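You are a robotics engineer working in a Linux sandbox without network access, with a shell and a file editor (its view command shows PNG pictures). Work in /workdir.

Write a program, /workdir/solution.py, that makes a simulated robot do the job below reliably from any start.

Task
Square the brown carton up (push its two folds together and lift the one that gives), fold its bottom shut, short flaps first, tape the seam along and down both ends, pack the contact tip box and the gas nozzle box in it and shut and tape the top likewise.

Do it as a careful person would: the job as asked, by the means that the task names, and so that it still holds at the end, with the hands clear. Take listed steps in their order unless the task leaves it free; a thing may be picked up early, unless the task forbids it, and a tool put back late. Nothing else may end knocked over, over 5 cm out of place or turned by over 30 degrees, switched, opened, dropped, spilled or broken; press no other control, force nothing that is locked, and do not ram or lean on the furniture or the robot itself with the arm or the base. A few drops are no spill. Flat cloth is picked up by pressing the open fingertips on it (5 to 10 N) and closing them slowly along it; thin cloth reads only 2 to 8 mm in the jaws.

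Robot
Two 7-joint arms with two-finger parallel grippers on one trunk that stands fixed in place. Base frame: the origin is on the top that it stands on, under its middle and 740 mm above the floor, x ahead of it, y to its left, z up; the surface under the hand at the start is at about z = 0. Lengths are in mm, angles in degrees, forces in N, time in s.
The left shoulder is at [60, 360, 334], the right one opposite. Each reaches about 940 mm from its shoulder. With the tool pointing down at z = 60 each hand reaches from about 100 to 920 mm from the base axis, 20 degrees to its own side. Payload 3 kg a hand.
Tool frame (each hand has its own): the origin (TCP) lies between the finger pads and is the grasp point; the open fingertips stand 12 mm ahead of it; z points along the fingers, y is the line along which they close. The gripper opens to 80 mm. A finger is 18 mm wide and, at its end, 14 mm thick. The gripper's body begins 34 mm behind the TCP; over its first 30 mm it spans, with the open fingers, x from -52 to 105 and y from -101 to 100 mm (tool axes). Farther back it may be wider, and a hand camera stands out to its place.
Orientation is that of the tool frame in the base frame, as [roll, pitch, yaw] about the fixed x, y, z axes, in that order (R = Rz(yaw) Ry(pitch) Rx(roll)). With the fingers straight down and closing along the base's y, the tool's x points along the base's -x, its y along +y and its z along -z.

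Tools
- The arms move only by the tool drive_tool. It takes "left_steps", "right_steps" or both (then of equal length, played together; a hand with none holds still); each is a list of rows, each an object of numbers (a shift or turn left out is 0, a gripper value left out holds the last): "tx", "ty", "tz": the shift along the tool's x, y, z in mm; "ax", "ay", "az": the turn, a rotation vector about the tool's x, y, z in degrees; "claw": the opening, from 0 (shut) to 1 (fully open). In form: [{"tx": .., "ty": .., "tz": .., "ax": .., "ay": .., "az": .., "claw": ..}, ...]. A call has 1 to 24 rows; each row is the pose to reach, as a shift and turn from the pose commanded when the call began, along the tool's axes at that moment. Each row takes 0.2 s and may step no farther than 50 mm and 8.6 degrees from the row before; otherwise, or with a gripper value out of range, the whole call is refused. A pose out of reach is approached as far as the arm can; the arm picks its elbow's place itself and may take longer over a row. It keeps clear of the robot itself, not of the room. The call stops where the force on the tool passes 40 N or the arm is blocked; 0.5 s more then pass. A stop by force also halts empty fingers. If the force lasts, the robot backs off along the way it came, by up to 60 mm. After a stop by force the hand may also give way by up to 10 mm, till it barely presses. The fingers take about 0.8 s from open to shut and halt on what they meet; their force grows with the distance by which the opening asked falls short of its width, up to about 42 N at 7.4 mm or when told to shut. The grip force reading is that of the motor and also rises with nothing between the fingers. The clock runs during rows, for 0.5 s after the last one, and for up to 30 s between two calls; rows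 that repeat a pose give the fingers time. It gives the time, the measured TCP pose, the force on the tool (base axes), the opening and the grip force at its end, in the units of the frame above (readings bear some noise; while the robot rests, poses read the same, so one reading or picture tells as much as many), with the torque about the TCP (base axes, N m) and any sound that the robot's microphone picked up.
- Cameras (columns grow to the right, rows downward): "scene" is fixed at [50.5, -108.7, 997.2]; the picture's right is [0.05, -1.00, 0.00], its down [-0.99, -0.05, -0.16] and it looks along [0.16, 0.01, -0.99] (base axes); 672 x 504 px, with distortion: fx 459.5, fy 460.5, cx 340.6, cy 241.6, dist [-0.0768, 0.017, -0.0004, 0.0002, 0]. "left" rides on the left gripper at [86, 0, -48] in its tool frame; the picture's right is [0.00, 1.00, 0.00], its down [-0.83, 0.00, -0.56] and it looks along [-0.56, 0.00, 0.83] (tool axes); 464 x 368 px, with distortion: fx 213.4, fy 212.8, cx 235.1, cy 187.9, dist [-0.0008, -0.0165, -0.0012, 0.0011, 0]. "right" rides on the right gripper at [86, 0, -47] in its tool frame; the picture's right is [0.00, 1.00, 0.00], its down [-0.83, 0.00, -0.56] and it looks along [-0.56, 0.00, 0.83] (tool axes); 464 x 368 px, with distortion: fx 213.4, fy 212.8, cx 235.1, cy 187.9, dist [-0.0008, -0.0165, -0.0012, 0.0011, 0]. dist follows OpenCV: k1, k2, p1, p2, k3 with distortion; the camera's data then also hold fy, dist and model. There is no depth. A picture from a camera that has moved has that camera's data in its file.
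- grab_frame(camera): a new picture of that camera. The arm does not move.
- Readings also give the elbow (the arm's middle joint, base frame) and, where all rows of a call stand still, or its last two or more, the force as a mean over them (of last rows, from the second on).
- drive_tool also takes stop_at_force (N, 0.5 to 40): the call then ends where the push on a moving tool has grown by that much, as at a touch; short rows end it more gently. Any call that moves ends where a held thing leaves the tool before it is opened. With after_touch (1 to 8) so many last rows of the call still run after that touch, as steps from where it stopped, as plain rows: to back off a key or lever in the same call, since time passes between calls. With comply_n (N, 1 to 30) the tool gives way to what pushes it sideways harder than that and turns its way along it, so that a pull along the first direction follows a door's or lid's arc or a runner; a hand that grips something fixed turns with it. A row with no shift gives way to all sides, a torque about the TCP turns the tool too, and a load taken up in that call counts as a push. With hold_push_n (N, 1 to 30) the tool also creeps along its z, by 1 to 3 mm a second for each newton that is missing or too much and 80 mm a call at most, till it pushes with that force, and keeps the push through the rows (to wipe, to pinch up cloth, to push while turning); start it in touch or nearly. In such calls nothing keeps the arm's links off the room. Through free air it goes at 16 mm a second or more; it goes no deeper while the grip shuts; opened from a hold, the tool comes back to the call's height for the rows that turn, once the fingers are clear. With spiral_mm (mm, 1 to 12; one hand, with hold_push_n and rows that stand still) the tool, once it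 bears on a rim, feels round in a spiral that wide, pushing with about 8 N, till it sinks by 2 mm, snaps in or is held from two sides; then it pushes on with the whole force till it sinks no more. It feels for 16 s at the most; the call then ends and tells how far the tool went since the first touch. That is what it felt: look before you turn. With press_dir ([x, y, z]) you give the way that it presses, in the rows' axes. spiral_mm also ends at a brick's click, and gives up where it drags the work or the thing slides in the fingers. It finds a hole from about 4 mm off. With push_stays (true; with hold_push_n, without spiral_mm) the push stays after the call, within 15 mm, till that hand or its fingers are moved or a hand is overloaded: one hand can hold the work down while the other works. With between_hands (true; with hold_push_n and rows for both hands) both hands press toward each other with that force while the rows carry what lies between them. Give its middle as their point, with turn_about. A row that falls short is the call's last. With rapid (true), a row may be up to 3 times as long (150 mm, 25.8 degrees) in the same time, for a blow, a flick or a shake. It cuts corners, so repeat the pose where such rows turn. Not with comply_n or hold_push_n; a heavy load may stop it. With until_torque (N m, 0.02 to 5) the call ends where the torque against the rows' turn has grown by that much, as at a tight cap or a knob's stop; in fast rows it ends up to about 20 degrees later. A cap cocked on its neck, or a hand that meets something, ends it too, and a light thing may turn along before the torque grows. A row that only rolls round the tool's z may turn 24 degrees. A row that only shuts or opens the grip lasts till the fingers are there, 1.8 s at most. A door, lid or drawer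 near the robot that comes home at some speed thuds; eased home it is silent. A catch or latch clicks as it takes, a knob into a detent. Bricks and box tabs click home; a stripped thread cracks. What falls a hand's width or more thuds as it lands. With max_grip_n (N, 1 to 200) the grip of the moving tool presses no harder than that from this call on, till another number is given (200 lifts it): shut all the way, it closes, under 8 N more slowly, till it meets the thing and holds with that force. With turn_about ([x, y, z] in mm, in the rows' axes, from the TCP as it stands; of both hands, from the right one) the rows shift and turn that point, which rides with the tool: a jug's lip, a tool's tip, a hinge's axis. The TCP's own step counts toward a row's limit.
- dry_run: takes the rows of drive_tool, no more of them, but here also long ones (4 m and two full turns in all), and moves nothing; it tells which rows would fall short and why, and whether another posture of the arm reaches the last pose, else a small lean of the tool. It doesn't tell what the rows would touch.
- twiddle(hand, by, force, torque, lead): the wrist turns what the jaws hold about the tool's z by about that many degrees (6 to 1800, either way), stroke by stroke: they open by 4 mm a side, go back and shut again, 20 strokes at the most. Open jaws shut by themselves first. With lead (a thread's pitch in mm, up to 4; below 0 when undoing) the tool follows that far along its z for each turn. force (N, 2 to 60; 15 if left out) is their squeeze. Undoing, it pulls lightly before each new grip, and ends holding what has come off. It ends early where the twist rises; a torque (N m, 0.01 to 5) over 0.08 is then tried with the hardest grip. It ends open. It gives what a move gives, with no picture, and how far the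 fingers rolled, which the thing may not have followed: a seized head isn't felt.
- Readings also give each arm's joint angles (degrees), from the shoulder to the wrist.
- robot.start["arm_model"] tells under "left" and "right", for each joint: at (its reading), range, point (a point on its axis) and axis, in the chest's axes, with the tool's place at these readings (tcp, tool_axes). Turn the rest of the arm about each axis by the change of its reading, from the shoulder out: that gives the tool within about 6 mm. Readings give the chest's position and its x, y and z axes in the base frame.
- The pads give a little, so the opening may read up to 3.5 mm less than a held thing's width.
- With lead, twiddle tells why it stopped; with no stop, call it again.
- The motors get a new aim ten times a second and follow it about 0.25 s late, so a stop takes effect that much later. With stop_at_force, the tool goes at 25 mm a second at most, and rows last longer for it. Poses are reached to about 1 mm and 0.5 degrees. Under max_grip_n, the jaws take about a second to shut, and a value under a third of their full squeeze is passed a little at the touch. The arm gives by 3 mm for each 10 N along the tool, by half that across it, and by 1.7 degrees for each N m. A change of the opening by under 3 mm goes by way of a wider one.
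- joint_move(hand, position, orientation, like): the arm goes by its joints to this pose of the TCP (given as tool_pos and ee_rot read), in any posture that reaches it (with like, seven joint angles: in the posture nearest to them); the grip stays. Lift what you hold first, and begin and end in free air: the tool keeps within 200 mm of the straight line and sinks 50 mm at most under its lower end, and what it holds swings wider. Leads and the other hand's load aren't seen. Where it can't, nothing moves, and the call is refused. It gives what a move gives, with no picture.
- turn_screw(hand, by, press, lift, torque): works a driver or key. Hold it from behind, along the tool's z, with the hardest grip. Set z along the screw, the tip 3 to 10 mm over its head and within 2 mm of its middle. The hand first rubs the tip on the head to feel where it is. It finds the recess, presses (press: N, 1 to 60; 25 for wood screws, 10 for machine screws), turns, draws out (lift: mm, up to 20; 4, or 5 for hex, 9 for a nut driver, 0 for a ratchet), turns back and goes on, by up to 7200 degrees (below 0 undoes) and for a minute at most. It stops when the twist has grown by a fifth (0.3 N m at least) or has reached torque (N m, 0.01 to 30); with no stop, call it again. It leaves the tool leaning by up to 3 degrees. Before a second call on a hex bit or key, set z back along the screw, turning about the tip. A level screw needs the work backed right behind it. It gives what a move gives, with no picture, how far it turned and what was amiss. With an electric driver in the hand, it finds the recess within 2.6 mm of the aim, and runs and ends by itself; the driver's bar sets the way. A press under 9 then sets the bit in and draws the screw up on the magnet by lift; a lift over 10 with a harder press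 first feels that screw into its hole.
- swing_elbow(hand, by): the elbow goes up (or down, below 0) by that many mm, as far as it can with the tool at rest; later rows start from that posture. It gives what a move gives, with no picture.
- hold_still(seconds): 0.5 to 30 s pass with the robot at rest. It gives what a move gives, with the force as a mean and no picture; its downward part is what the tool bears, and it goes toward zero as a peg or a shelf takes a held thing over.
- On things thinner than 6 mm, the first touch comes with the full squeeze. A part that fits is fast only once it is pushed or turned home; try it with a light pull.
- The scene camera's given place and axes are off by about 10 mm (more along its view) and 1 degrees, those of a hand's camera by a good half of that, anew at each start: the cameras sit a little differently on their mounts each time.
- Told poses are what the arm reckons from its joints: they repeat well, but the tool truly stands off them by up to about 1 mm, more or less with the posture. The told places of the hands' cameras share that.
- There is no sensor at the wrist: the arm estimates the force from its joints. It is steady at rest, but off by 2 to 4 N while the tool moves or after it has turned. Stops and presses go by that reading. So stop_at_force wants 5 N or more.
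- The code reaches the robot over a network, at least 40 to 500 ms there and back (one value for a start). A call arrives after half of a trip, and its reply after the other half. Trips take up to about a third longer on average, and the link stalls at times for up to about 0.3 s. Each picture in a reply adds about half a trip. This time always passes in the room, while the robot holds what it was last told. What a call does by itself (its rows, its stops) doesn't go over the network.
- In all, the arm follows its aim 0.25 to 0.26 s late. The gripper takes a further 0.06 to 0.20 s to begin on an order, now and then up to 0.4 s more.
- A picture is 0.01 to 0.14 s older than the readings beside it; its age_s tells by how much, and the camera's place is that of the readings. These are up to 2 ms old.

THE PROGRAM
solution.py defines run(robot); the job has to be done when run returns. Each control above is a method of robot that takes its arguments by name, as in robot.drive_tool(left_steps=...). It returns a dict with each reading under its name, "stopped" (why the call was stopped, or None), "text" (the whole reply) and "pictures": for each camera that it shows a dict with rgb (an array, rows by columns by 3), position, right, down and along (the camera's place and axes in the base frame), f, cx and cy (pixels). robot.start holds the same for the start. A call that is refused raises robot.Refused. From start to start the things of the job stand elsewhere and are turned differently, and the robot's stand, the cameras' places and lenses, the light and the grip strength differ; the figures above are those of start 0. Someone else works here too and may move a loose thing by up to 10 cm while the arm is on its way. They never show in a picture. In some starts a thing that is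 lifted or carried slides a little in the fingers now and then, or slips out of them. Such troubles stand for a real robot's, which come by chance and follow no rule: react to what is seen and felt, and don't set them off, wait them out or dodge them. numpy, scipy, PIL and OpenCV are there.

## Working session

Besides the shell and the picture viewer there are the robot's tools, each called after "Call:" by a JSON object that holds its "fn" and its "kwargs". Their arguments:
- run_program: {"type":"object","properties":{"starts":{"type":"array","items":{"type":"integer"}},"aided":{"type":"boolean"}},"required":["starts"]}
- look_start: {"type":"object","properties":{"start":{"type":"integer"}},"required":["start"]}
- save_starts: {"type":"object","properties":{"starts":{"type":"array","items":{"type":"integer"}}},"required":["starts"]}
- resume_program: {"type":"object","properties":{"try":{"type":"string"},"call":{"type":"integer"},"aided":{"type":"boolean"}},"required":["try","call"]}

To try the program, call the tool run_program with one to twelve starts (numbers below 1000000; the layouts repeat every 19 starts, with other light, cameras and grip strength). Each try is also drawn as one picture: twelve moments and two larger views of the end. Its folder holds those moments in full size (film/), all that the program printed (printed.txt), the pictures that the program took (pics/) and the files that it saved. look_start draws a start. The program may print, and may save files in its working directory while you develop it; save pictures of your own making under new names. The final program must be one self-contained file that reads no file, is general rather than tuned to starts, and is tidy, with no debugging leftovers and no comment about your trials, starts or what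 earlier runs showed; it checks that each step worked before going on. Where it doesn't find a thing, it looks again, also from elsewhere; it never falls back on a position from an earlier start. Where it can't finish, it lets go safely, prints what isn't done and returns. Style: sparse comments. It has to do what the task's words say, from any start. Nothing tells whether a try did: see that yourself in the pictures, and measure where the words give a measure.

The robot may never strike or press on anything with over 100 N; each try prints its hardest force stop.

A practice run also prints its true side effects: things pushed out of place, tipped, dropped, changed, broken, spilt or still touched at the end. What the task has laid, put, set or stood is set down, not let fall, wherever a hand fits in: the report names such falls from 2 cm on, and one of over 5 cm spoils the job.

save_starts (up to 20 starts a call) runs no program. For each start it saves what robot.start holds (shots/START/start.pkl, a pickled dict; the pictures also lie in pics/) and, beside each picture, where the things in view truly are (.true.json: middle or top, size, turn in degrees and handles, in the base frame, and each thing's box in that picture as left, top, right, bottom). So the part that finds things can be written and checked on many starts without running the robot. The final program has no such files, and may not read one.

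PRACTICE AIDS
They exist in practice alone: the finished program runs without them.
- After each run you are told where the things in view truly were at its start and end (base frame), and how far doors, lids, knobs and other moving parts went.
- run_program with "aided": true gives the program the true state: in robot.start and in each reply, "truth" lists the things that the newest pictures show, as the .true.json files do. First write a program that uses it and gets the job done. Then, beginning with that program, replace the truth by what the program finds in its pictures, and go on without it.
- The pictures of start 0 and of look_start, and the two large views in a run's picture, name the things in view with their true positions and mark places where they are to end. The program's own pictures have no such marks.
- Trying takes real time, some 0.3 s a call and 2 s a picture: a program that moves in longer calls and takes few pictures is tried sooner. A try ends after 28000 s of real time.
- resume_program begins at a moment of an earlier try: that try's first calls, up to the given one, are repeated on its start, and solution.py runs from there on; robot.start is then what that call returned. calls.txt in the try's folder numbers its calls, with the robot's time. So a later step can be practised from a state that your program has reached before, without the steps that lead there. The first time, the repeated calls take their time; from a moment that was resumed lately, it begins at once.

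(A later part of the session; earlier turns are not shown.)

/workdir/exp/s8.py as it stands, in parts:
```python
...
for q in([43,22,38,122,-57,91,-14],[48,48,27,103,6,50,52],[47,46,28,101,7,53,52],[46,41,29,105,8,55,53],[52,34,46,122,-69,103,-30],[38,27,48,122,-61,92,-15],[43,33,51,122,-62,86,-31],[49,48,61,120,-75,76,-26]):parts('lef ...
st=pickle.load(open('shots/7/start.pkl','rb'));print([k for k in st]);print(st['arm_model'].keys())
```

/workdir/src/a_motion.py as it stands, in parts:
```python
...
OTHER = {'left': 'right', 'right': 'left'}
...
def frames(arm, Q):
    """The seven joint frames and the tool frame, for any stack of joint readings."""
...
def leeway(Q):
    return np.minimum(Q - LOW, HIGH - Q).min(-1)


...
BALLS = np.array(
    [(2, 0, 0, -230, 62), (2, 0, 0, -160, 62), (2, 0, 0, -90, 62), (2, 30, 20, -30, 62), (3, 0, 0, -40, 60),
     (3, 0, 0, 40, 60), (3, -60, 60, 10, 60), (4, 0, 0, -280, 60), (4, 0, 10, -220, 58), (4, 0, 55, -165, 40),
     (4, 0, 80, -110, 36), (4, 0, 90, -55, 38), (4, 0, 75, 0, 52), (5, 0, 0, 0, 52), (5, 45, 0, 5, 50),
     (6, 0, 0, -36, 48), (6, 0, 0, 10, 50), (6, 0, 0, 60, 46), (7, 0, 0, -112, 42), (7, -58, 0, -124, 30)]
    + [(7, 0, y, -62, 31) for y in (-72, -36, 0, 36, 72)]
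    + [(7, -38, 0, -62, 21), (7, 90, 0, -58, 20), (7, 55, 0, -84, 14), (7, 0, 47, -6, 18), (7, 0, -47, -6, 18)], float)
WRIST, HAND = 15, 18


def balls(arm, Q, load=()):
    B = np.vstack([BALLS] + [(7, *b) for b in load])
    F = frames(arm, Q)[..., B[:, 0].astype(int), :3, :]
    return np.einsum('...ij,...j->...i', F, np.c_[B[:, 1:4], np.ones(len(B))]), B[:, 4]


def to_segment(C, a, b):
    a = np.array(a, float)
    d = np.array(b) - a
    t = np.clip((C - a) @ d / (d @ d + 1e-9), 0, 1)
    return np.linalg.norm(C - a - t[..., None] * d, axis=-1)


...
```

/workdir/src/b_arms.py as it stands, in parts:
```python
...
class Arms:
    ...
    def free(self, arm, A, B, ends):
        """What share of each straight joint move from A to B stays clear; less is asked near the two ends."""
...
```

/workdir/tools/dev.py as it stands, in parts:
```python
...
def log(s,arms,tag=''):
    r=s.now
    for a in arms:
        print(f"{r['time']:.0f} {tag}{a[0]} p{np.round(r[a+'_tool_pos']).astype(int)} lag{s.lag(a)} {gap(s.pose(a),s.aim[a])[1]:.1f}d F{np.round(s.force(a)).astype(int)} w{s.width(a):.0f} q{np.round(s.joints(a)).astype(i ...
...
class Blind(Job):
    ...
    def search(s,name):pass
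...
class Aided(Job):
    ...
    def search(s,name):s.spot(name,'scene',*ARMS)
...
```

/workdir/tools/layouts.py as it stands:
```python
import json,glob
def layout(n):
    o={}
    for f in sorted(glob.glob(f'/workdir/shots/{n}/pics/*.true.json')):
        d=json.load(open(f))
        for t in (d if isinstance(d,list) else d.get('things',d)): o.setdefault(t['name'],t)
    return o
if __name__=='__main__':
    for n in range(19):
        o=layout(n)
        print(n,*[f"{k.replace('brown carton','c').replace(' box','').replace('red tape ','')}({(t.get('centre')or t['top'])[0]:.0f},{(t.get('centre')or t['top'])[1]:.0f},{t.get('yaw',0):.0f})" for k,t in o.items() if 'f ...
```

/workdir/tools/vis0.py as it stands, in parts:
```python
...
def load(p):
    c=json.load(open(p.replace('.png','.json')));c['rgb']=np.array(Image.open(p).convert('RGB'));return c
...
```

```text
truly, at the start (base frame, mm): brown carton middle [242.0, 131.0, 2.0], turned 94.0 degrees; contact tip box middle [171.0, -107.0, 14.0], turned 162.0 degrees; brown carton inside top [282.0, 134.0, 74.0], turned 94.0 degrees; gas nozzle box middle [314.0, -93.0, 18.0], turned 44.0 degrees; brown carton back bottom flap middle [313.0, 277.0, 11.0], turned to 0.0 degrees (shut 90.0, open 0.0); red tape gun middle [317.0, 462.0, 29.0], turned 166.0 degrees; brown carton back wall middle [232.0, 271.0, 11.0], turned to 178.0 degrees (shut 90.0, open 0.0); brown carton front bottom flap middle [323.0, 137.0, 2.0], turned to 0.0 degrees (shut 90.0, open 0.0); brown carton left bottom flap middle [322.0, 107.0, 8.0], turned to 0.0 degrees (shut 90.0, open 0.0); brown carton left wall middle [244.0, 101.0, 8.0], turned to 2.0 degrees (shut 90.0, open 0.0); brown carton back top flap middle [151.0, 265.0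, 11.0], turned to 0.0 degrees (shut 90.0, open 0.0)
truly, at the end (base frame, mm): brown carton middle [242.0, 131.0, 2.0], turned 94.0 degrees; brown carton inside top [282.0, 134.0, 74.0], turned 94.0 degrees; gas nozzle box middle [314.0, -93.0, 18.0], turned 44.0 degrees; orange spatter blanket middle [205.0, -639.0, 23.0], its own corners [[223.0, -650.0, 1.0], [253.0, -506.0, 27.0], [209.0, -629.0, 67.0], [131.0, -795.0, 6.0]], 24% lying open
truly, parts that move: brown carton back bottom flap turns from 90 (shut) to 0 (open) degrees: 0 at the start, 0 to 0 on the way, 0 at the end; brown carton back wall turns from 90 (shut) to 0 (open) degrees: 178 at the start, 178 to 178 on the way, 178 at the end; brown carton front bottom flap turns from 90 (shut) to 0 (open) degrees: 0 at the start, 0 to 0 on the way, 0 at the end; brown carton left bottom flap turns from 90 (shut) to 0 (open) degrees: 0 at the start, 0 to 0 on the way, 0 at the end; brown carton left wall turns from 90 (shut) to 0 (open) degrees: 2 at the start, 2 to 2 on the way, 2 at the end; brown carton back top flap turns from 90 (shut) to 0 (open) degrees: 0 at the start, 0 to 0 on the way, 0 at the end; brown carton front top flap turns from 90 (shut) to 0 (open) degrees: 0 at the start, 0 to 0 on the way, 0 at the end; brown carton left top flap turns from 90 (shut) to 0 (open) degrees: 0 at the start, 0 to 0 on the way, 0 at the end
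ss of base, trunk or arm so far: 110 N
stops so far: 1
stopped in row 9 (left hand): the arm was blocked (forearm on something outside); the commanded pose is now the measured one
DRY left hand would fall short: row 9, 10, 11, 12 (row 9: the arm would meet the robot's body; short by 16.0 mm and 0.0 degrees; no clear posture reaches the last pose from here)
own 60.78244222181213 time: 40.2
left_tool_pos: [177.5, 257.0, 87.0]
left_ee_rot: [-160.7, -5.7, -20.5]
left_ft_force: [1.9, 1.0, 4.0]
left_ft_torque: [-0.1, 0.04, 0.13]
left_grip_width: 80.0
left_grasp_force: 0.0
left_joint angles: [103.2, 11.1, -23.6, 166.2, 149.3, -20.1, 90.3]
left_elbow: [60.9, 220.8, 629.0]
left hand out of reach, approached as far as the arm can: row 9 (row 9: the arm would meet the robot's body; short by 16.0 mm and 0.0 degrees)
right_tool_pos: [533.2, -400.7, 399.0]
right_ee_rot: [180.0, 0.0, -180.0]
right_ft_force: [-1.5, -0.9, 0.2]
right_ft_torque: [0.25, -0.15, 0.03]
right_grip_width: 80.0
right_grasp_force: 0.1
right_joint angles: [-4.4, -15.0, -0.5, 125.1, -0.1, 69.9, -4.8]
right_elbow: [58.1, -361.0, 660.9]
left joints allow a turn about the tool's z of: [0.0, -10.0]
chest position: [0.0, -0.0, 334.1]
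chest axes: [[1.0, 0.0, 0.0], [0.0, 1.0, 0.0], [0.0, 0.0, 1.0]]
hardest press of base, trunk or arm so far: 110 N
stops so far: 1
DRY left hand would fall short: row 10, 11, 12 (row 10: the arm would meet the robot's body; short by 9.0 mm and 0.0 degrees; no clear posture reaches the last pose from here)
own 39.21211007295418 time: 70.3
left_tool_pos: [116.5, 266.5, 254.2]
left_ee_rot: [165.8, 42.3, -26.6]
left_ft_force: [-0.3, -3.0, -3.4]
left_ft_torque: [0.2, 0.21, -0.27]
left_grip_width: 80.0
left_grasp_force: 0.1
left_joint angles: [4.5, -58.9, 25.4, 173.8, 25.1, 108.7, -193.7]
left_elbow: [-174.1, 343.0, 561.1]
left hand out of reach, approached as far as the arm can: row 10 (row 10: the arm would meet the robot's body; short by 9.0 mm and 0.0 degrees)
right_tool_pos: [533.5, -400.4, 399.2]
right_ee_rot: [180.0, 0.0, -179.9]
right_ft_force: [-0.5, 1.0, 0.3]
right_ft_torque: [0.02, 0.12, -0.06]
right_grip_width: 80.0
right_grasp_force: 0.3
right_joint angles: [-4.3, -14.9, -0.5, 125.0, -0.1, 69.9, -4.8]
right_elbow: [58.1, -361.0, 660.9]
left joints allow a turn about the tool's z of: [10.0, 0.0]
chest position: [0.0, -0.1, 334.1]
chest axes: [[1.0, 0.0001, 0.0], [-0.0001, 1.0, 0.0], [0.0, 0.0, 1.0]]
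hardest press of base, trunk or arm so far: 110 N
stops so far: 1
108 25

start 6: the program ran to its end; ended at 280 s after 151 calls; force stops 1, the hardest at 40 N; side effects: none; picture: runs/038_start6/film.png
truly, at the start (base frame, mm): contact tip box middle [120.0, 59.0, 14.0], turned 112.0 degrees; brown carton inside top [172.0, -194.0, 74.0], turned -116.0 degrees; gas nozzle box middle [283.0, -13.0, 18.0], turned -110.0 degrees; leaflet middle [556.0, -264.0, 128.0], turned -79.0 degrees; brown carton back top flap middle [219.0, -373.0, 11.0], turned to 0.0 degrees (shut 90.0, open 0.0); red tape gun middle [144.0, -545.0, 29.0], turned 13.0 degrees
truly, at the end (base frame, mm): contact tip box middle [120.0, 59.0, 14.0], turned 112.0 degrees; brown carton inside top [172.0, -194.0, 74.0], turned -116.0 degrees; gas nozzle box middle [283.0, -13.0, 18.0], turned -110.0 degrees; brown carton left top flap middle [290.0, -219.0, 8.0], turned to 0.0 degrees (shut 90.0, open 0.0); brown carton front top flap middle [280.0, -248.0, 2.0], turned to 0.0 degrees (shut 90.0, open 0.0); brown carton left wall middle [220.0, -185.0, 8.0], turned to 2.0 degrees (shut 90.0, open 0.0); brown carton left bottom flap middle [151.0, -151.0, 8.0], turned to 0.0 degrees (shut 90.0, open 0.0); brown carton front bottom flap middle [134.0, -176.0, 2.0], turned to 0.0 degrees (shut 90.0, open 0.0); leaflet middle [556.0, -264.0, 128.0], turned -79.0 degrees; brown carton back top flap middle [219.0, -373.0, 11.0], turned to 0.0 degrees (shut 90.0, open 0.0); brown carton back wall middle [146.0, -338.0, 11.0], turned to 178.0 degrees (shut 90.0, open 0.0); brown carton back bottom flap middle [73.0, -302.0, 11.0], turned to 0.0 degrees (shut 90.0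, open 0.0); red tape gun middle [144.0, -545.0, 29.0], turned 13.0 degrees
truly, parts that move: brown carton back top flap turns from 90 (shut) to 0 (open) degrees: 0 at the start, 0 to 0 on the way, 0 at the end; brown carton left wall turns from 90 (shut) to 0 (open) degrees: 2 at the start, 2 to 2 on the way, 2 at the end; brown carton left bottom flap turns from 90 (shut) to 0 (open) degrees: 0 at the start, 0 to 0 on the way, 0 at the end; brown carton left top flap turns from 90 (shut) to 0 (open) degrees: 0 at the start, 0 to 0 on the way, 0 at the end; brown carton front bottom flap turns from 90 (shut) to 0 (open) degrees: 0 at the start, 0 to 0 on the way, 0 at the end; brown carton front top flap turns from 90 (shut) to 0 (open) degrees: 0 at the start, 0 to 0 on the way, 0 at the end; brown carton back wall turns from 90 (shut) to 0 (open) degrees: 178 at the start, 178 to 178 on the way, 178 at the end; brown carton back bottom flap turns from 90 (shut) to 0 (open) degrees: 0 at the start, 0 to 0 on the way, 0 at the end
hed as far as the arm can: row 5 (row 5: the arm would meet the other arm; short by 12.0 mm and 0.0 degrees)
right_tool_pos: [468.5, -504.4, 332.5]
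right_ee_rot: [180.0, 0.1, 180.0]
right_ft_force: [-0.8, -0.6, -0.6]
right_ft_torque: [0.15, 0.0, -0.09]
right_grip_width: 80.0
right_grasp_force: 0.0
right_joint angles: [-19.1, -19.7, -0.4, 139.6, -0.1, 60.1, -19.4]
right_elbow: [32.0, -350.9, 659.1]
left joints allow a turn about the tool's z of: [320.0, -30.0]
chest position: [-0.0, 0.1, 334.0]
chest axes: [[1.0, 0.0, 0.0], [0.0, 1.0, 0.0], [0.0, 0.0, 1.0]]
DRY every row is in reach
pole 0.7783530378967297 time: 14.8
left_tool_pos: [124.0, 26.1, 113.9]
left_ee_rot: [167.6, 1.7, -170.3]
left_ft_force: [0.3, 0.4, 0.8]
left_ft_torque: [-0.04, 0.09, 0.0]
left_grip_width: 80.0
left_grasp_force: 0.1
left_joint angles: [1.1, -15.4, 84.2, 158.0, 23.2, 38.8, 73.2]
left_elbow: [-18.0, 278.9, 641.0]
right_tool_pos: [468.5, -504.4, 332.5]
right_ee_rot: [180.0, 0.0, 180.0]
right_ft_force: [0.7, -0.3, 0.3]
right_ft_torque: [-0.04, 0.15, -0.07]
right_grip_width: 80.0
right_grasp_force: 0.0
right_joint angles: [-19.1, -19.7, -0.4, 139.6, -0.1, 60.1, -19.4]
right_elbow: [32.0, -350.9, 659.1]
left joints allow a turn about the tool's z of: [290.0, 0.0]
chest position: [-0.0, 0.1, 334.0]
chest axes: [[1.0, 0.0, 0.0], [0.0, 1.0, 0.0], [0.0, 0.0, 1.0]]
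DRY left hand would fall short: row 3, 4, 5, 6, 7, 8, 9, 10, 11, 12 (row 3: the arm would meet the robot's body; short by 9.0 mm and 0.0 degrees; no clear posture reaches the last pose from here)
own 144.3720532893119 time: 23.1
left_tool_pos: [256.0, 383.7, 86.3]
left_ee_rot: [-176.2, 7.1, 88.2]
left_ft_force: [-1.5, 1.2, 7.4]
left_ft_torque: [-0.37, -0.18, 0.57]
left_grip_width: 80.0
left_grasp_force: 0.0
left_joint angles: [-73.0, 17.0, 67.5, 158.9, 154.2, -21.3, 106.9]
left_elbow: [169.0, 454.9, 627.1]
left hand out of reach, approached as far as the arm can: row 3 (row 3: the arm would meet the robot's body; short by 9.0 mm and 0.0 degrees)
right_tool_pos: [468.5, -504.3, 332.4]
right_ee_rot: [180.0, 0.1, 180.0]
right_ft_force: [-1.8, 0.1, -0.6]
right_ft_torque: [0.01, -0.2, -0.15]
right_grip_width: 80.0
right_grasp_force: 0.1
right_joint angles: [-19.1, -19.7, -0.4, 139.6, -0.1, 60.1, -19.4]
right_elbow: [32.0, -350.9, 659.1]
left joints allow a turn about the tool's z of: [150.0, -20.0]
chest position: [-0.0, 0.1, 334.0]
chest axes: [[1.0, 0.0, 0.0], [0.0, 1.0, 0.0], [0.0, 0.0, 1.0]]
the left arm ran into something
111 27
```

```bash
cd /workdir
cat > exp/selfc.py <<'E'
exec(open('/workdir/tools/dev.py').read())
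import re
D=[d for f in sorted(glob.glob('/workdir/runs/038_*/probe.pkl')) for d in pickle.load(open(f,'rb'))]
stall=[];free=[];ref=[]
for kind,arm,x,q,t in D:
    if kind=='drive':
        if t[1]:continue
        m=re.search(r'row \d+: ([^;]*);',t[2])
        if x<3:free.append((arm,q,t[0]))
        else:stall.append((arm,q,t[0],m.group(1) if m else '?'))
    elif kind=='moved':free.append((arm,q,'j'))
    else:ref.append((arm,{**q,arm:np.array(x)},t,q[arm]))
if __name__=='__main__':
    from collections import Counter
    print(len(free),Counter(s[2:] for s in stall),Counter(r[2] for r in ref),Counter(f[2] for f in free))
E
python3 exp/selfc.py
```

```text
496 Counter({(np.str_('own'), '?'): 45, (np.str_('other'), '?'): 42, (np.str_('own'), "the arm would meet the robot's body"): 36, (np.str_('pole'), '?'): 22, (np.str_('other'), 'the arm would meet the other arm'): 14, (np.str_('pole'), "the arm would meet the robot's body"): 11, (np.str_('other'), "the arm would meet the robot's body"): 3}) Counter({'it found no way there; nothing moved': 61}) Counter({'j': 458, np.str_('pole'): 30, np.str_('other'): 7, np.str_('own'): 1})
```

```bash
cd /workdir; cat > exp/selfc2.py <<'E'
exec(open('/workdir/exp/selfc.py').read().replace("__name__=='__main__'","0"))
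TR=np.array([(-1,0,0,50,72),(-1,0,0,110,62),(-1,-80,0,35,75),(0,0,0,-150,58),(0,0,-32,-80,60),(0,0,-72,0,60),(1,0,0,72,60),(1,0,-80,32,60),(1,0,-150,0,58),(2,0,0,-90,60)],float)
def trunk(arm,q):
    F=np.concatenate([frames(arm,q),tr(60,360*SIDE[arm],0)[None]])[TR[:,0].astype(int),:3]
    return np.einsum('ijk,ik->ij',F,np.c_[TR[:,1:4],np.ones(len(TR))]),TR[:,4]
def pairs(arm,q):
    C,R=balls(arm,q[arm]);o=[]
    for who in(arm,OTHER[arm]):
        Dd,S=trunk(who,q[who]);d=np.linalg.norm(C[:,None]-Dd,axis=-1)-R[:,None]-S
        if who==arm:d[:7]=999;d[:12,8:]=999
        i,k=np.unravel_index(d.argmin(),d.shape);o.append((round(d.min()),'own' if who==arm else 'oth',int(i),int(k)))
    d=to_segment(C,(0,0,0),(-170,0,1000))-R-20;o.append((round(d.min()),'pole',int(d.argmin()),round(C[d.argmin(),2])))
    return sorted(o)
if __name__=='__main__':
  from collections import defaultdict
  for title,L in(('stall',stall),('refused',ref),('free',free)):
    G=defaultdict(list)
    for s in L:
        p=pairs(s[0],s[1]);b=p[0]
        if title=='free' and b[0]>35:continue
        G[(b[1],b[2])].append(f"{b[0]}/{b[3]}"+('L' if leeway(s[1][s[0]])<1 else ''))
    print(title)
    for k in sorted(G):print('  ',k,' '.join(sorted(G[k],key=lambda x:int(x.split('/')[0]))))
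E
python3 exp/selfc2.py
```

```text
stall
   ('oth', 11) 14/5
   ('oth', 12) 17/5
   ('oth', 15) 6/6 9/6 14/6 16/6 17/6
   ('oth', 16) 9/5 12/6 13/6 13/5 16/5
   ('oth', 17) 24/6
   ('oth', 19) -18/5 -12/5 -10/6 1/6
   ('oth', 20) -16/4 -5/4 11/3 13/6 28/3 29/6 35/3 37/6 44/1 47/3 48/3 51/3L
   ('oth', 24) 10/4 11/5 12/3 15/6 24/6 28/6 28/6 29/6 33/6 36/6 36/1 36/6 39/3 40/3 45/1
   ('oth', 25) 7/6
   ('oth', 26) -22/4 13/3 14/6 17/6 17/4 18/6 21/6 25/5 68/6
   ('oth', 29) 5/4 43/1
   ('own', 11) -9/6L -1/5L 7/6 7/5L 13/5 21/5 22/6
   ('own', 13) 34/6L 38/5L 43/5 50/5L
   ('own', 15) 12/5 12/6 13/5 14/5 14/6 15/5 17/5 17/6 22/5 26/5 30/5
   ('own', 16) 7/5L 12/6 13/5 14/6 14/6 15/5 17/6 21/6L 25/5 26/5 31/6
   ('own', 19) 26/4 36/3
   ('own', 20) 0/4 1/5 5/5L 5/6 8/4 14/6 16/6L 36/1 42/1 42/1 43/1 47/1
   ('own', 24) 1/5 9/3 19/6 25/5 39/5L 50/1
   ('own', 25) 1/5L 4/6L
   ('own', 26) -5/4L -4/5 6/5L 7/5 9/4 10/6 15/6L 16/5L 18/6 21/4L 26/3 31/5L 35/0 40/4L 46/1
   ('own', 28) 0/4
   ('own', 29) 9/3L 45/1
   ('pole', 4) 9/476L 10/474 12/418 12/473L 13/429 19/380
   ('pole', 5) 8/471
   ('pole', 6) 31/509
   ('pole', 7) 2/506 24/460
   ('pole', 9) -24/413 3/424
   ('pole', 11) 5/387
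   ('pole', 12) 5/357 9/308 12/277 13/296
   ('pole', 15) -3/414 -3/298 13/312
   ('pole', 20) -5/256 -3/280 1/278 9/309 10/273 16/166 29/265
   ('pole', 24) -6/297 0/281 7/268 10/282 10/208 11/165 12/189L 13/156 15/153 15/211
   ('pole', 26) 3/178 13/196 14/188 38/246
   ('pole', 27) -5/282
   ('pole', 28) 15/148
   ('pole', 29) 15/184
refused
   ('oth', 13) 72/6 72/6 72/6 72/6 83/6 83/6 83/6 83/6
   ('oth', 14) 56/6
   ('own', 11) -8/6 -8/6 8/6 8/6 8/6 8/6 10/6 10/6 10/6 10/6 10/6 10/6
   ('own', 13) 61/5 61/5 61/5 72/5 72/5 72/5 72/5 72/5 73/5 73/5 73/5 73/5 78/5 94/5
   ('own', 15) 67/5
   ('own', 16) 0/5 0/5 0/5 42/6 42/6 42/6
   ('own', 20) 6/5 40/0 40/0 42/1
   ('own', 26) 17/5 17/5 45/1 45/1
   ('pole', 5) 58/474 71/545 71/545 71/545 71/545 71/545
   ('pole', 7) 47/478 47/478 48/483
   ('pole', 13) 45/227 47/202
free
   ('oth', 12) 34/5
   ('oth', 19) -11/5 5/6 9/4
   ('oth', 20) 1/6
   ('oth', 28) 8/4
   ('own', 11) 13/5 17/5 24/6 25/6 28/5 29/5 31/6 32/5
   ('own', 15) 29/6 33/5
   ('own', 16) 21/5 31/6
   ('own', 20) 24/5L
   ('own', 26) 18/5 26/6 29/5 30/6
   ('pole', 9) 5/537
   ('pole', 10) -7/470 19/541
   ('pole', 11) 0/507 10/450 24/467
   ('pole', 12) 5/385 9/390 13/289
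   ('pole', 19) 2/257 9/343
   ('pole', 20) 4/290 12/197 21/251 21/270
   ('pole', 24) 22/226 22/171 26/285 27/218
   ('pole', 26) 16/127 24/168 27/268
   ('pole', 29) 21/260
```

```bash
cd /workdir; cat > /tmp/a.py <<'E'
exec(open('/workdir/exp/selfc2.py').read().replace("__name__=='__main__'","0"))
M=np.array([q[a] for a,q,k in free if k=='j']);print(M.min(0),M.max(0));print(np.sort(M[:,3])[-25:]);print(np.sort(M[:,5])[:25])
seen=set()
for a,q,t,q0 in ref:
    key=tuple(q[a].round())
    if key in seen:continue
    seen.add(key);print(a[0],q[a].round().astype(int),'from',q0.round().astype(int),pairs(a,q)[0],'%.0f'%leeway(q[a]))
X=[(np.abs(np.array(d[2])-d[3][d[1]]).max(),np.round(d[2]),d[3][d[1]].round()) for d in D if d[0]=='moved']
for x in sorted(X,key=lambda x:-x[0])[:6]:print(x)
import pprint;s=pickle.load(open('shots/7/start.pkl','rb'));print([j['range'] for j in s['arm_model']['left']['joints']] if 'joints' in s['arm_model']['left'] else s['arm_model']['left'].keys())
E
python3 /tmp/a.py
```

```text
496 Counter({(np.str_('own'), '?'): 45, (np.str_('other'), '?'): 42, (np.str_('own'), "the arm would meet the robot's body"): 36, (np.str_('pole'), '?'): 22, (np.str_('other'), 'the arm would meet the other arm'): 14, (np.str_('pole'), "the arm would meet the robot's body"): 11, (np.str_('other'), "the arm would meet the robot's body"): 3}) Counter({'it found no way there; nothing moved': 61}) Counter({'j': 458, np.str_('pole'): 30, np.str_('other'): 7, np.str_('own'): 1})
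[-151.5  -84.9 -127.    47.5 -154.9  -31.3 -201. ] [156.2  89.  153.  172.7 156.1 142.1 111.3]
[164.8 165.  165.1 165.3 165.4 165.7 165.9 165.9 166.3 166.8 167.1 167.2 167.2 167.5 171.6 171.7 171.8 172.  172.2 172.3 172.6 172.7 172.7 172.7 172.7]
[-31.3 -29.8 -27.9 -27.9 -27.6 -27.5 -27.  -27.  -27.  -26.8 -26.7 -26.7 -26.6 -26.6 -26.4 -26.4 -26.4 -26.3 -26.3 -26.2 -25.9 -25.9 -25.5 -25.3 -25.2]
l [-117   43  103  163  -50  121  -22] from [-131   62  116  153  -33  107  -23] (6, 'own', 20, 5) 11
l [-68  70 111 168 -66  63  52] from [-54  58 107 165 -60  33  18] (72, 'own', 13, 5) 6
l [-61  64 109 166 -63  48  35] from [-54  58 107 165 -60  33  18] (78, 'own', 13, 5) 8
l [ 95  49 -31  87  24  53   4] from [ 90  47 -42 100   5  59   1] (58, 'pole', 5, 474) 50
r [  19   91 -112  164   61  118  -46] from [ 25  46 -76 155  53 120 -25] (17, 'own', 26, 5) 8
l [ -64   70   79  167  -66   70 -152] from [ -71   51   84  160  -39   97 -155] (73, 'own', 13, 5) 7
l [ -62   53   84  169  -51   57 -162] from [ -60   36   88  171  -36   44 -173] (61, 'own', 13, 5) 5
l [ -63   54   84  169  -50   58 -163] from [ -62   38   90  171  -35   46 -174] (61, 'own', 13, 5) 5
l [ -63   54   85  169  -50   59 -163] from [ -63   39   90  170  -34   48 -174] (61, 'own', 13, 5) 5
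l [ 144   16  -33  165  137   -3 -188] from [ 75  11 -25 156 145 -25  64] (40, 'own', 20, 0) 9
l [ 125   15  -28  164  135   -8 -121] from [105  13 -23 162 134 -14 -53] (45, 'own', 26, 1) 10
l [ 148   29  -33  160  114  -25 -178] from [125  21 -15 167 104 -22 -82] (47, 'pole', 13, 202) 8
l [ 137   25  -24  164  109  -23 -130] from [125  21 -15 167 104 -22 -82] (47, 'pole', 7, 478) 10
l [ 131   23  -19  166  107  -23 -106] from [125  21 -15 167 104 -22 -82] (48, 'pole', 7, 483) 8
l [ 131   19  -20  162  109  -26 -105] from [ 116   22   -6  166  100  -30 -118] (45, 'pole', 13, 227) 7
l [ 152   27  -43  164  139  -25 -170] from [ 109   18    8  166  104  -31 -109] (42, 'own', 16, 6) 8
l [ 138   24  -28  165  128  -27 -153] from [ 125   22  -12  166  118  -30 -137] (42, 'own', 20, 1) 6
r [ -61   40   85  163  -73   42 -140] from [  6  16  52 138  -1  55 -33] (10, 'own', 11, 6) 11
r [ -63   60   84  162  -83   61 -138] from [ -66   81   83  162  -92   80 -136] (8, 'own', 11, 6) 12
r [ -72   26  107  168 -120   11   -8] from [ -38   10   91  160 -107   17   26] (-8, 'own', 11, 6) 6
r [ -55   18   99  164 -113   14    9] from [ -38   10   91  160 -107   17   26] (8, 'own', 11, 6) 10
l [-147   29   62  168 -148  -23 -134] from [-107   -1  101  146  -69   11  -64] (0, 'own', 16, 5) 6
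l [ -75   -7   77  163  -66   -1 -103] from [-128   16   47  171 -119  -28 -155] (94, 'own', 13, 5) 11
l [-102    4   62  167  -93  -15 -129] from [-128   16   47  171 -119  -28 -155] (67, 'own', 15, 5) 7
l [-73 -34 138 103  23  51  40] from [-35 -21 116 144   1  43 -54] (71, 'pole', 5, 545) 26
l [-63 -32 132 113  18  49  16] from [-52 -29 125 124  14  48  -9] (56, 'oth', 14, 6) 32
l [-87 -44 150  81  24  45   4] from [-93 -26 162 109   1  48  40] (72, 'oth', 13, 6) 14
l [-90 -35 156  95  12  47  22] from [-93 -26 162 109   1  48  40] (83, 'oth', 13, 6) 8
(np.float64(211.2), array([-53., -33., 123., 141., -13.,  36.,  34.]), array([-102.,   82.,  119.,  172.,  -33.,   70., -177.]))
(np.float64(196.2), array([-27.,  85.,  79., 154., -68., 117.,  22.]), array([-103.,   81.,  118.,  173.,  -38.,   73., -174.]))
(np.float64(102.20742209456765), array([   0.,   92.,   94.,  114.,  -76.,   99., -122.]), array([-102.,   82.,  119.,  172.,  -33.,   70., -178.]))
(np.float64(100.17682713841738), array([ -90.,   22.,   79.,  162.,   68.,   24., -128.]), array([-103.,   82.,  120.,  173.,  -32.,   70., -179.]))
(np.float64(98.48606890590335), array([  -8.,   30.,   40.,  152., -141.,  -22., -110.]), array([-103.,   81.,  116.,  173.,  -42.,   76., -171.]))
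(np.float64(81.63012119241905), array([-124.,   57.,  102.,  166.,   47.,   23., -160.]), array([-103.,   82.,  119.,  173.,  -34.,   71., -177.]))
dict_keys(['at', 'range', 'point', 'axis', 'slides', 'tcp', 'tool_axes'])
```

```bash
cd /workdir; cat > /tmp/a.py <<'E'
exec(open('/workdir/exp/selfc2.py').read().replace("__name__=='__main__'","0"))
def ext(a,q):
    C,R=balls(a,np.array(q,float));return 'x %.0f..%.0f y %.0f..%.0f z %.0f'%((C[:,0]-R).min(),(C[:,0]+R).max(),(C[:,1]-R).min(),(C[:,1]+R).max(),(C[:,2]-R).min())
for f in sorted(glob.glob('/workdir/runs/038_*/probe.pkl')):
    d=pickle.load(open(f,'rb'));seen=set();arm=d[-1][1]
    A=np.array([x[3][arm] for x in d if x[0]=='moved' and x[1]==arm]);print(f[-17:-10],arm,'accepted',ext(arm,A[0]) and '',[round(v) for v in (lambda C,R:((C[...,0]-R).min(),(C[...,1]-R).min(),(C[...,1]+R).max()))(*balls(arm,A))])
    for x in d:
        if x[0]=='refused' and tuple(np.round(x[2])) not in seen:
            seen.add(tuple(np.round(x[2])));print('   ',np.round(x[2]).astype(int),ext(x[1],x[2]),pairs(x[1],{**x[3],x[1]:np.array(x[2])})[0][0])
for a,q in(('left',[-87,51,91,166,-76,50,-26]),('left',[-96,23,107,170,-50,25,-42]),('right',[43,-42,-91,166,-77,-25,-88]),('right',[25,-33,-106,164,-151,-25,-187]),('right',[41,-35,-103,165,-95,-24,-99])):
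    print(q,ext(a,q),pairs(a,{a:np.array(q,float),OTHER[a]:REST})[0])
E
python3 /tmp/a.py | tail -n +2; grep -h "^[0-9]* [lr] p" runs/017_start7/printed.txt | head -8 | cut -c1-150
```

```text
start10 left accepted  [-243, -481, 665]
    [-117   43  103  163  -50  121  -22] x -72..422 y 334..667 z 164 6
start12 left accepted  [-241, -357, 744]
start14 left accepted  [-246, -388, 672]
    [-68  70 111 168 -66  63  52] x 28..382 y 19..665 z 199 72
    [-61  64 109 166 -63  48  35] x 35..376 y -6..634 z 209 78
    [ 95  49 -31  87  24  53   4] x -16..393 y -380..358 z 92 58
start15 right accepted  [-233, -746, 475]
    [  19   91 -112  164   61  118  -46] x -24..448 y -720..-225 z 191 17
start18 left accepted  [-208, -533, 673]
    [ -64   70   79  167  -66   70 -152] x 34..401 y 61..671 z 56 73
    [ -62   53   84  169  -51   57 -162] x 30..387 y 60..631 z 61 61
    [ -63   54   84  169  -50   58 -163] x 30..387 y 61..636 z 64 61
    [ -63   54   85  169  -50   59 -163] x 29..387 y 61..638 z 65 61
    [ 144   16  -33  165  137   -3 -188] x -135..194 y 58..408 z 32 40
    [ 125   15  -28  164  135   -8 -121] x -92..239 y 54..404 z 38 45
    [ 148   29  -33  160  114  -25 -178] x -190..221 y 3..400 z 87 47
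    [ 137   25  -24  164  109  -23 -130] x -159..212 y 43..397 z 53 47
    [ 131   23  -19  166  107  -23 -106] x -143..224 y 51..397 z 42 48
    [ 131   19  -20  162  109  -26 -105] x -130..213 y 23..401 z 59 45
    [ 152   27  -43  164  139  -25 -170] x -181..235 y 70..403 z 92 42
    [ 138   24  -28  165  128  -27 -153] x -157..229 y 68..398 z 79 42
_start3 right accepted  [-247, -769, 452]
    [ -61   40   85  163  -73   42 -140] x 25..384 y -589..-53 z 78 10
    [ -63   60   84  162  -83   61 -138] x 32..391 y -651..-54 z 75 8
_start5 right accepted  [-220, -745, 290]
    [ -72   26  107  168 -120   11   -8] x 10..312 y -536..-14 z 114 -8
    [ -55   18   99  164 -113   14    9] x 13..301 y -478..5 z 92 8
_start6 left accepted  [-258, -352, 770]
    [-147   29   62  168 -148  -23 -134] x -153..300 y 320..674 z 122 0
    [ -75   -7   77  163  -66   -1 -103] x -9..518 y 180..430 z 110 94
    [-102    4   62  167  -93  -15 -129] x -5..454 y 304..613 z 102 67
    [-73 -34 138 103  23  51  40] x -50..365 y -351..375 z 170 71
    [-63 -32 132 113  18  49  16] x -79..334 y -291..382 z 148 56
    [-87 -44 150  81  24  45   4] x -11..405 y -430..363 z 211 72
    [-90 -35 156  95  12  47  22] x -4..382 y -379..373 z 181 83
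[-87, 51, 91, 166, -76, 50, -26] x 1..438 y 140..685 z 99 (75, 'own', 13, 5)
[-96, 23, 107, 170, -50, 25, -42] x -11..433 y 136..565 z 101 (58, 'own', 13, 5)
[43, -42, -91, 166, -77, -25, -88] x -121..485 y -666..-337 z 235 (-11, 'own', 11, 5)
[25, -33, -106, 164, -151, -25, -187] x -174..319 y -664..-318 z 130 (14, 'own', 16, 5)
[41, -35, -103, 165, -95, -24, -99] x -126..437 y -671..-330 z 181 (-4, 'own', 11, 5)
```

View /workdir/runs/037_start2/film.png

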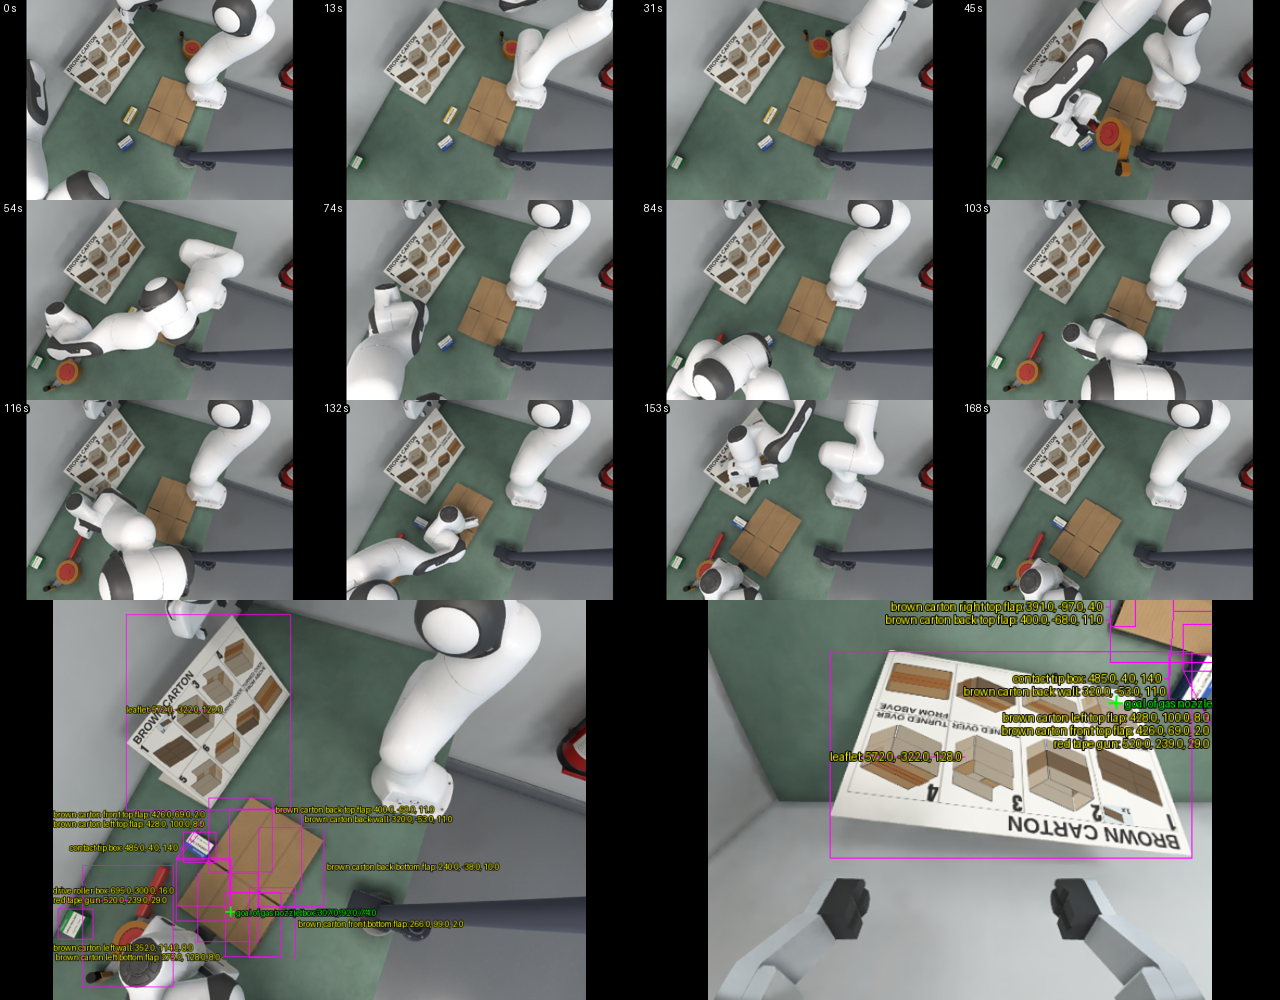

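```bash
cd /workdir; cat > /tmp/a.py <<'E'
exec(open('/workdir/exp/selfc2.py').read().replace("__name__=='__main__'","0"))
from collections import defaultdict
for arm in ARMS:
  for title,L in(('stall',stall),('refused',ref),('free',free)):
    o=set()
    for s in L:
        if s[0]!=arm:continue
        a=pairs(arm,s[1])[0];b=pairs(OTHER[arm],{OTHER[k]:v for k,v in s[1].items()})[0]
        if (a[1]=='own' and 7<=a[2]<=12 and a[0]<30) or (b[1]=='own' and 7<=b[2]<=12 and b[0]<30):o.add((a[0],b[0]))
    print(arm,title,'(asis,mirrored)',sorted(o,key=lambda x:x[1]-x[0]))
E
python3 /tmp/a.py | tail -n +2
```

```text
left stall (asis,mirrored) [(50, 12), (43, 14), (40, 14), (39, 13), (38, 14), (31, 12), (8, 16), (13, 22), (-9, 9), (7, 27)]
left refused (asis,mirrored) [(94, 13), (73, -7), (67, -4), (72, 7), (78, 15), (61, 3), (61, 4), (61, 5)]
left free (asis,mirrored) [(102, 24), (84, 24), (78, 24), (17, 11), (13, 37), (29, 79)]
right stall (asis,mirrored) [(19, -30), (34, -10), (12, -30), (13, -26), (12, -12), (21, 27), (22, 41), (7, 30), (-1, 37)]
right refused (asis,mirrored) [(-8, 56), (8, 79), (10, 94), (8, 97)]
right free (asis,mirrored) [(110, 24), (69, 19), (24, 54), (28, 77), (25, 106)]
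```

```bash
cd /workdir; python3 - <<'E'
p='src/a_motion.py';s=open(p).read()
old=s[s.index("def balls("):s.index("def to_segment")]
new='''def balls(arm, Q, load=(), table=BALLS):
    B = np.vstack([table] + [(7, *b) for b in load])
    frame, centre = B[:, 0].astype(int), np.c_[B[:, 1:4], np.ones(len(B))]
    if arm == 'left':
        centre[np.arange(len(B)), 1 + frame % 2] *= np.where(frame < 7, -1, 1)
    return np.einsum('...ij,...j->...i', frames(arm, Q)[..., frame, :3, :], centre), B[:, 4]


'''
s=s.replace(old,new)
s=s.replace("WRIST, HAND = 15, 18\n","""FORE, WRIST, HAND = 7, 15, 18
STUMP = np.array([(0, 0, 0, -284, 90), (0, 0, 0, -224, 82), (0, 0, 0, -150, 70), (0, 0, -32, -80, 64), (0, 0, -72, 0, 62),
                  (1, 0, 0, 72, 62), (1, 0, -80, 32, 62)], float)
""")
open(p,'w').write(s)
E
cat > exp/selfc2.py <<'E'
exec(open('/workdir/exp/selfc.py').read().replace("__name__=='__main__'","0"))
def pairs(arm,q):
    C,R=balls(arm,q[arm]);o=[]
    for who in(arm,OTHER[arm]):
        Dd,S=balls(who,q[who],table=STUMP);d=np.linalg.norm(C[:,None]-Dd,axis=-1)-R[:,None]-S
        if who==arm:d[:FORE]=999;d[:9,6:]=999
        i,k=np.unravel_index(d.argmin(),d.shape);o.append((round(d.min()),'own' if who==arm else 'oth',int(i),int(k)))
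    d=to_segment(C,(0,0,0),(-170,0,1000))-R-20;o.append((round(d.min()),'pole',int(d.argmin()),round(C[d.argmin(),2])))
    return sorted(o)
from collections import defaultdict
for title,L in(('stall',stall),('refused',ref),('free',free)):
    G=defaultdict(set)
    for s in L:
        p=pairs(s[0],s[1]);b=p[0]
        if title=='free' and b[0]>30:continue
        G[('pole' if b[1]=='pole' else 'stump','arm' if b[2]<WRIST else 'wrist' if b[2]<HAND else b[2] if b[1]!='pole' else 'hand')].add(f"{b[0]}"+(f"/{b[3]}" if b[1]!='pole' else ''))
    print(title)
    for k in sorted(G,key=str):print('  ',k,' '.join(sorted(G[k],key=lambda x:int(x.split('/')[0]))))
E
python3 exp/selfc2.py | tail -n +2
```

```text
   ('pole', 'arm') -1 0 2 4 5 6 8 9 10 12 13
   ('pole', 'hand') -6 -5 -3 0 1 3 7 9 10 11 12 13 15 16
   ('pole', 'wrist') -3 13
   ('stump', 'arm') -3/4 5/4 10/5 11/5 12/5 13/5 15/5 16/6 20/5 24/5 30/5
   ('stump', 'wrist') 4/5 5/5 7/5 10/5 11/5 11/4 12/5 12/4 13/5 13/4 14/5 15/4 15/5 20/5 22/5 23/5 24/4 24/5 28/5 29/5
   ('stump', 19) -20/5 -14/5 -12/5 -1/5 12/3 21/2 24/2
   ('stump', 20) -1/5 -1/2 0/2 2/2 3/3 3/5 11/5 12/4 14/4 16/1 16/2 20/2 22/1 23/2 23/1 24/1 27/1 27/5 39/2
   ('stump', 24) -3/2 -1/5 0/2 6/3 9/5 13/5 16/1 17/1 19/2 20/1 22/5 23/4 24/1 25/1 27/2 27/5 30/1 31/5 34/5
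   ('stump', 25) -1/5 2/5 4/5
   ('stump', 26) -6/5 1/2 4/5 5/4 5/3 8/5 9/5 12/5 13/5 14/2 14/4 15/5 16/5 16/4 16/3 17/3 17/0 23/5 26/1
   ('stump', 28) 0/2 6/3 17/1 29/1
   ('stump', 29) -3/2 2/2 7/2 21/1 23/1 25/1 30/1
refused
   ('pole', 'arm') -30 -28 -13 -5 10
   ('stump', 'arm') -10/5 -9/5 -6/5 1/5 2/5 3/5 5/5 6/5 8/5 9/5 11/5 13/5
   ('stump', 'wrist') -2/5
   ('stump', 20) 4/5 23/1
   ('stump', 26) 15/4 25/1
free
   ('pole', 'arm') -11 -9 -7 -1 0 1 2 3 4 5 6 8 9 10 11 12 13 19 24 26 29
   ('pole', 'hand') 2 4 9 16 21 22 27
   ('stump', 'arm') 22/5 22/4 23/5 26/4 28/5 29/5 30/5 30/4
   ('stump', 'wrist') 19/5 27/4 29/5
   ('stump', 19) -13/5 3/5 17/2
   ('stump', 20) -1/5 22/5
   ('stump', 26) 16/5 22/1 24/4 27/5 28/4
   ('stump', 28) 16/2
```

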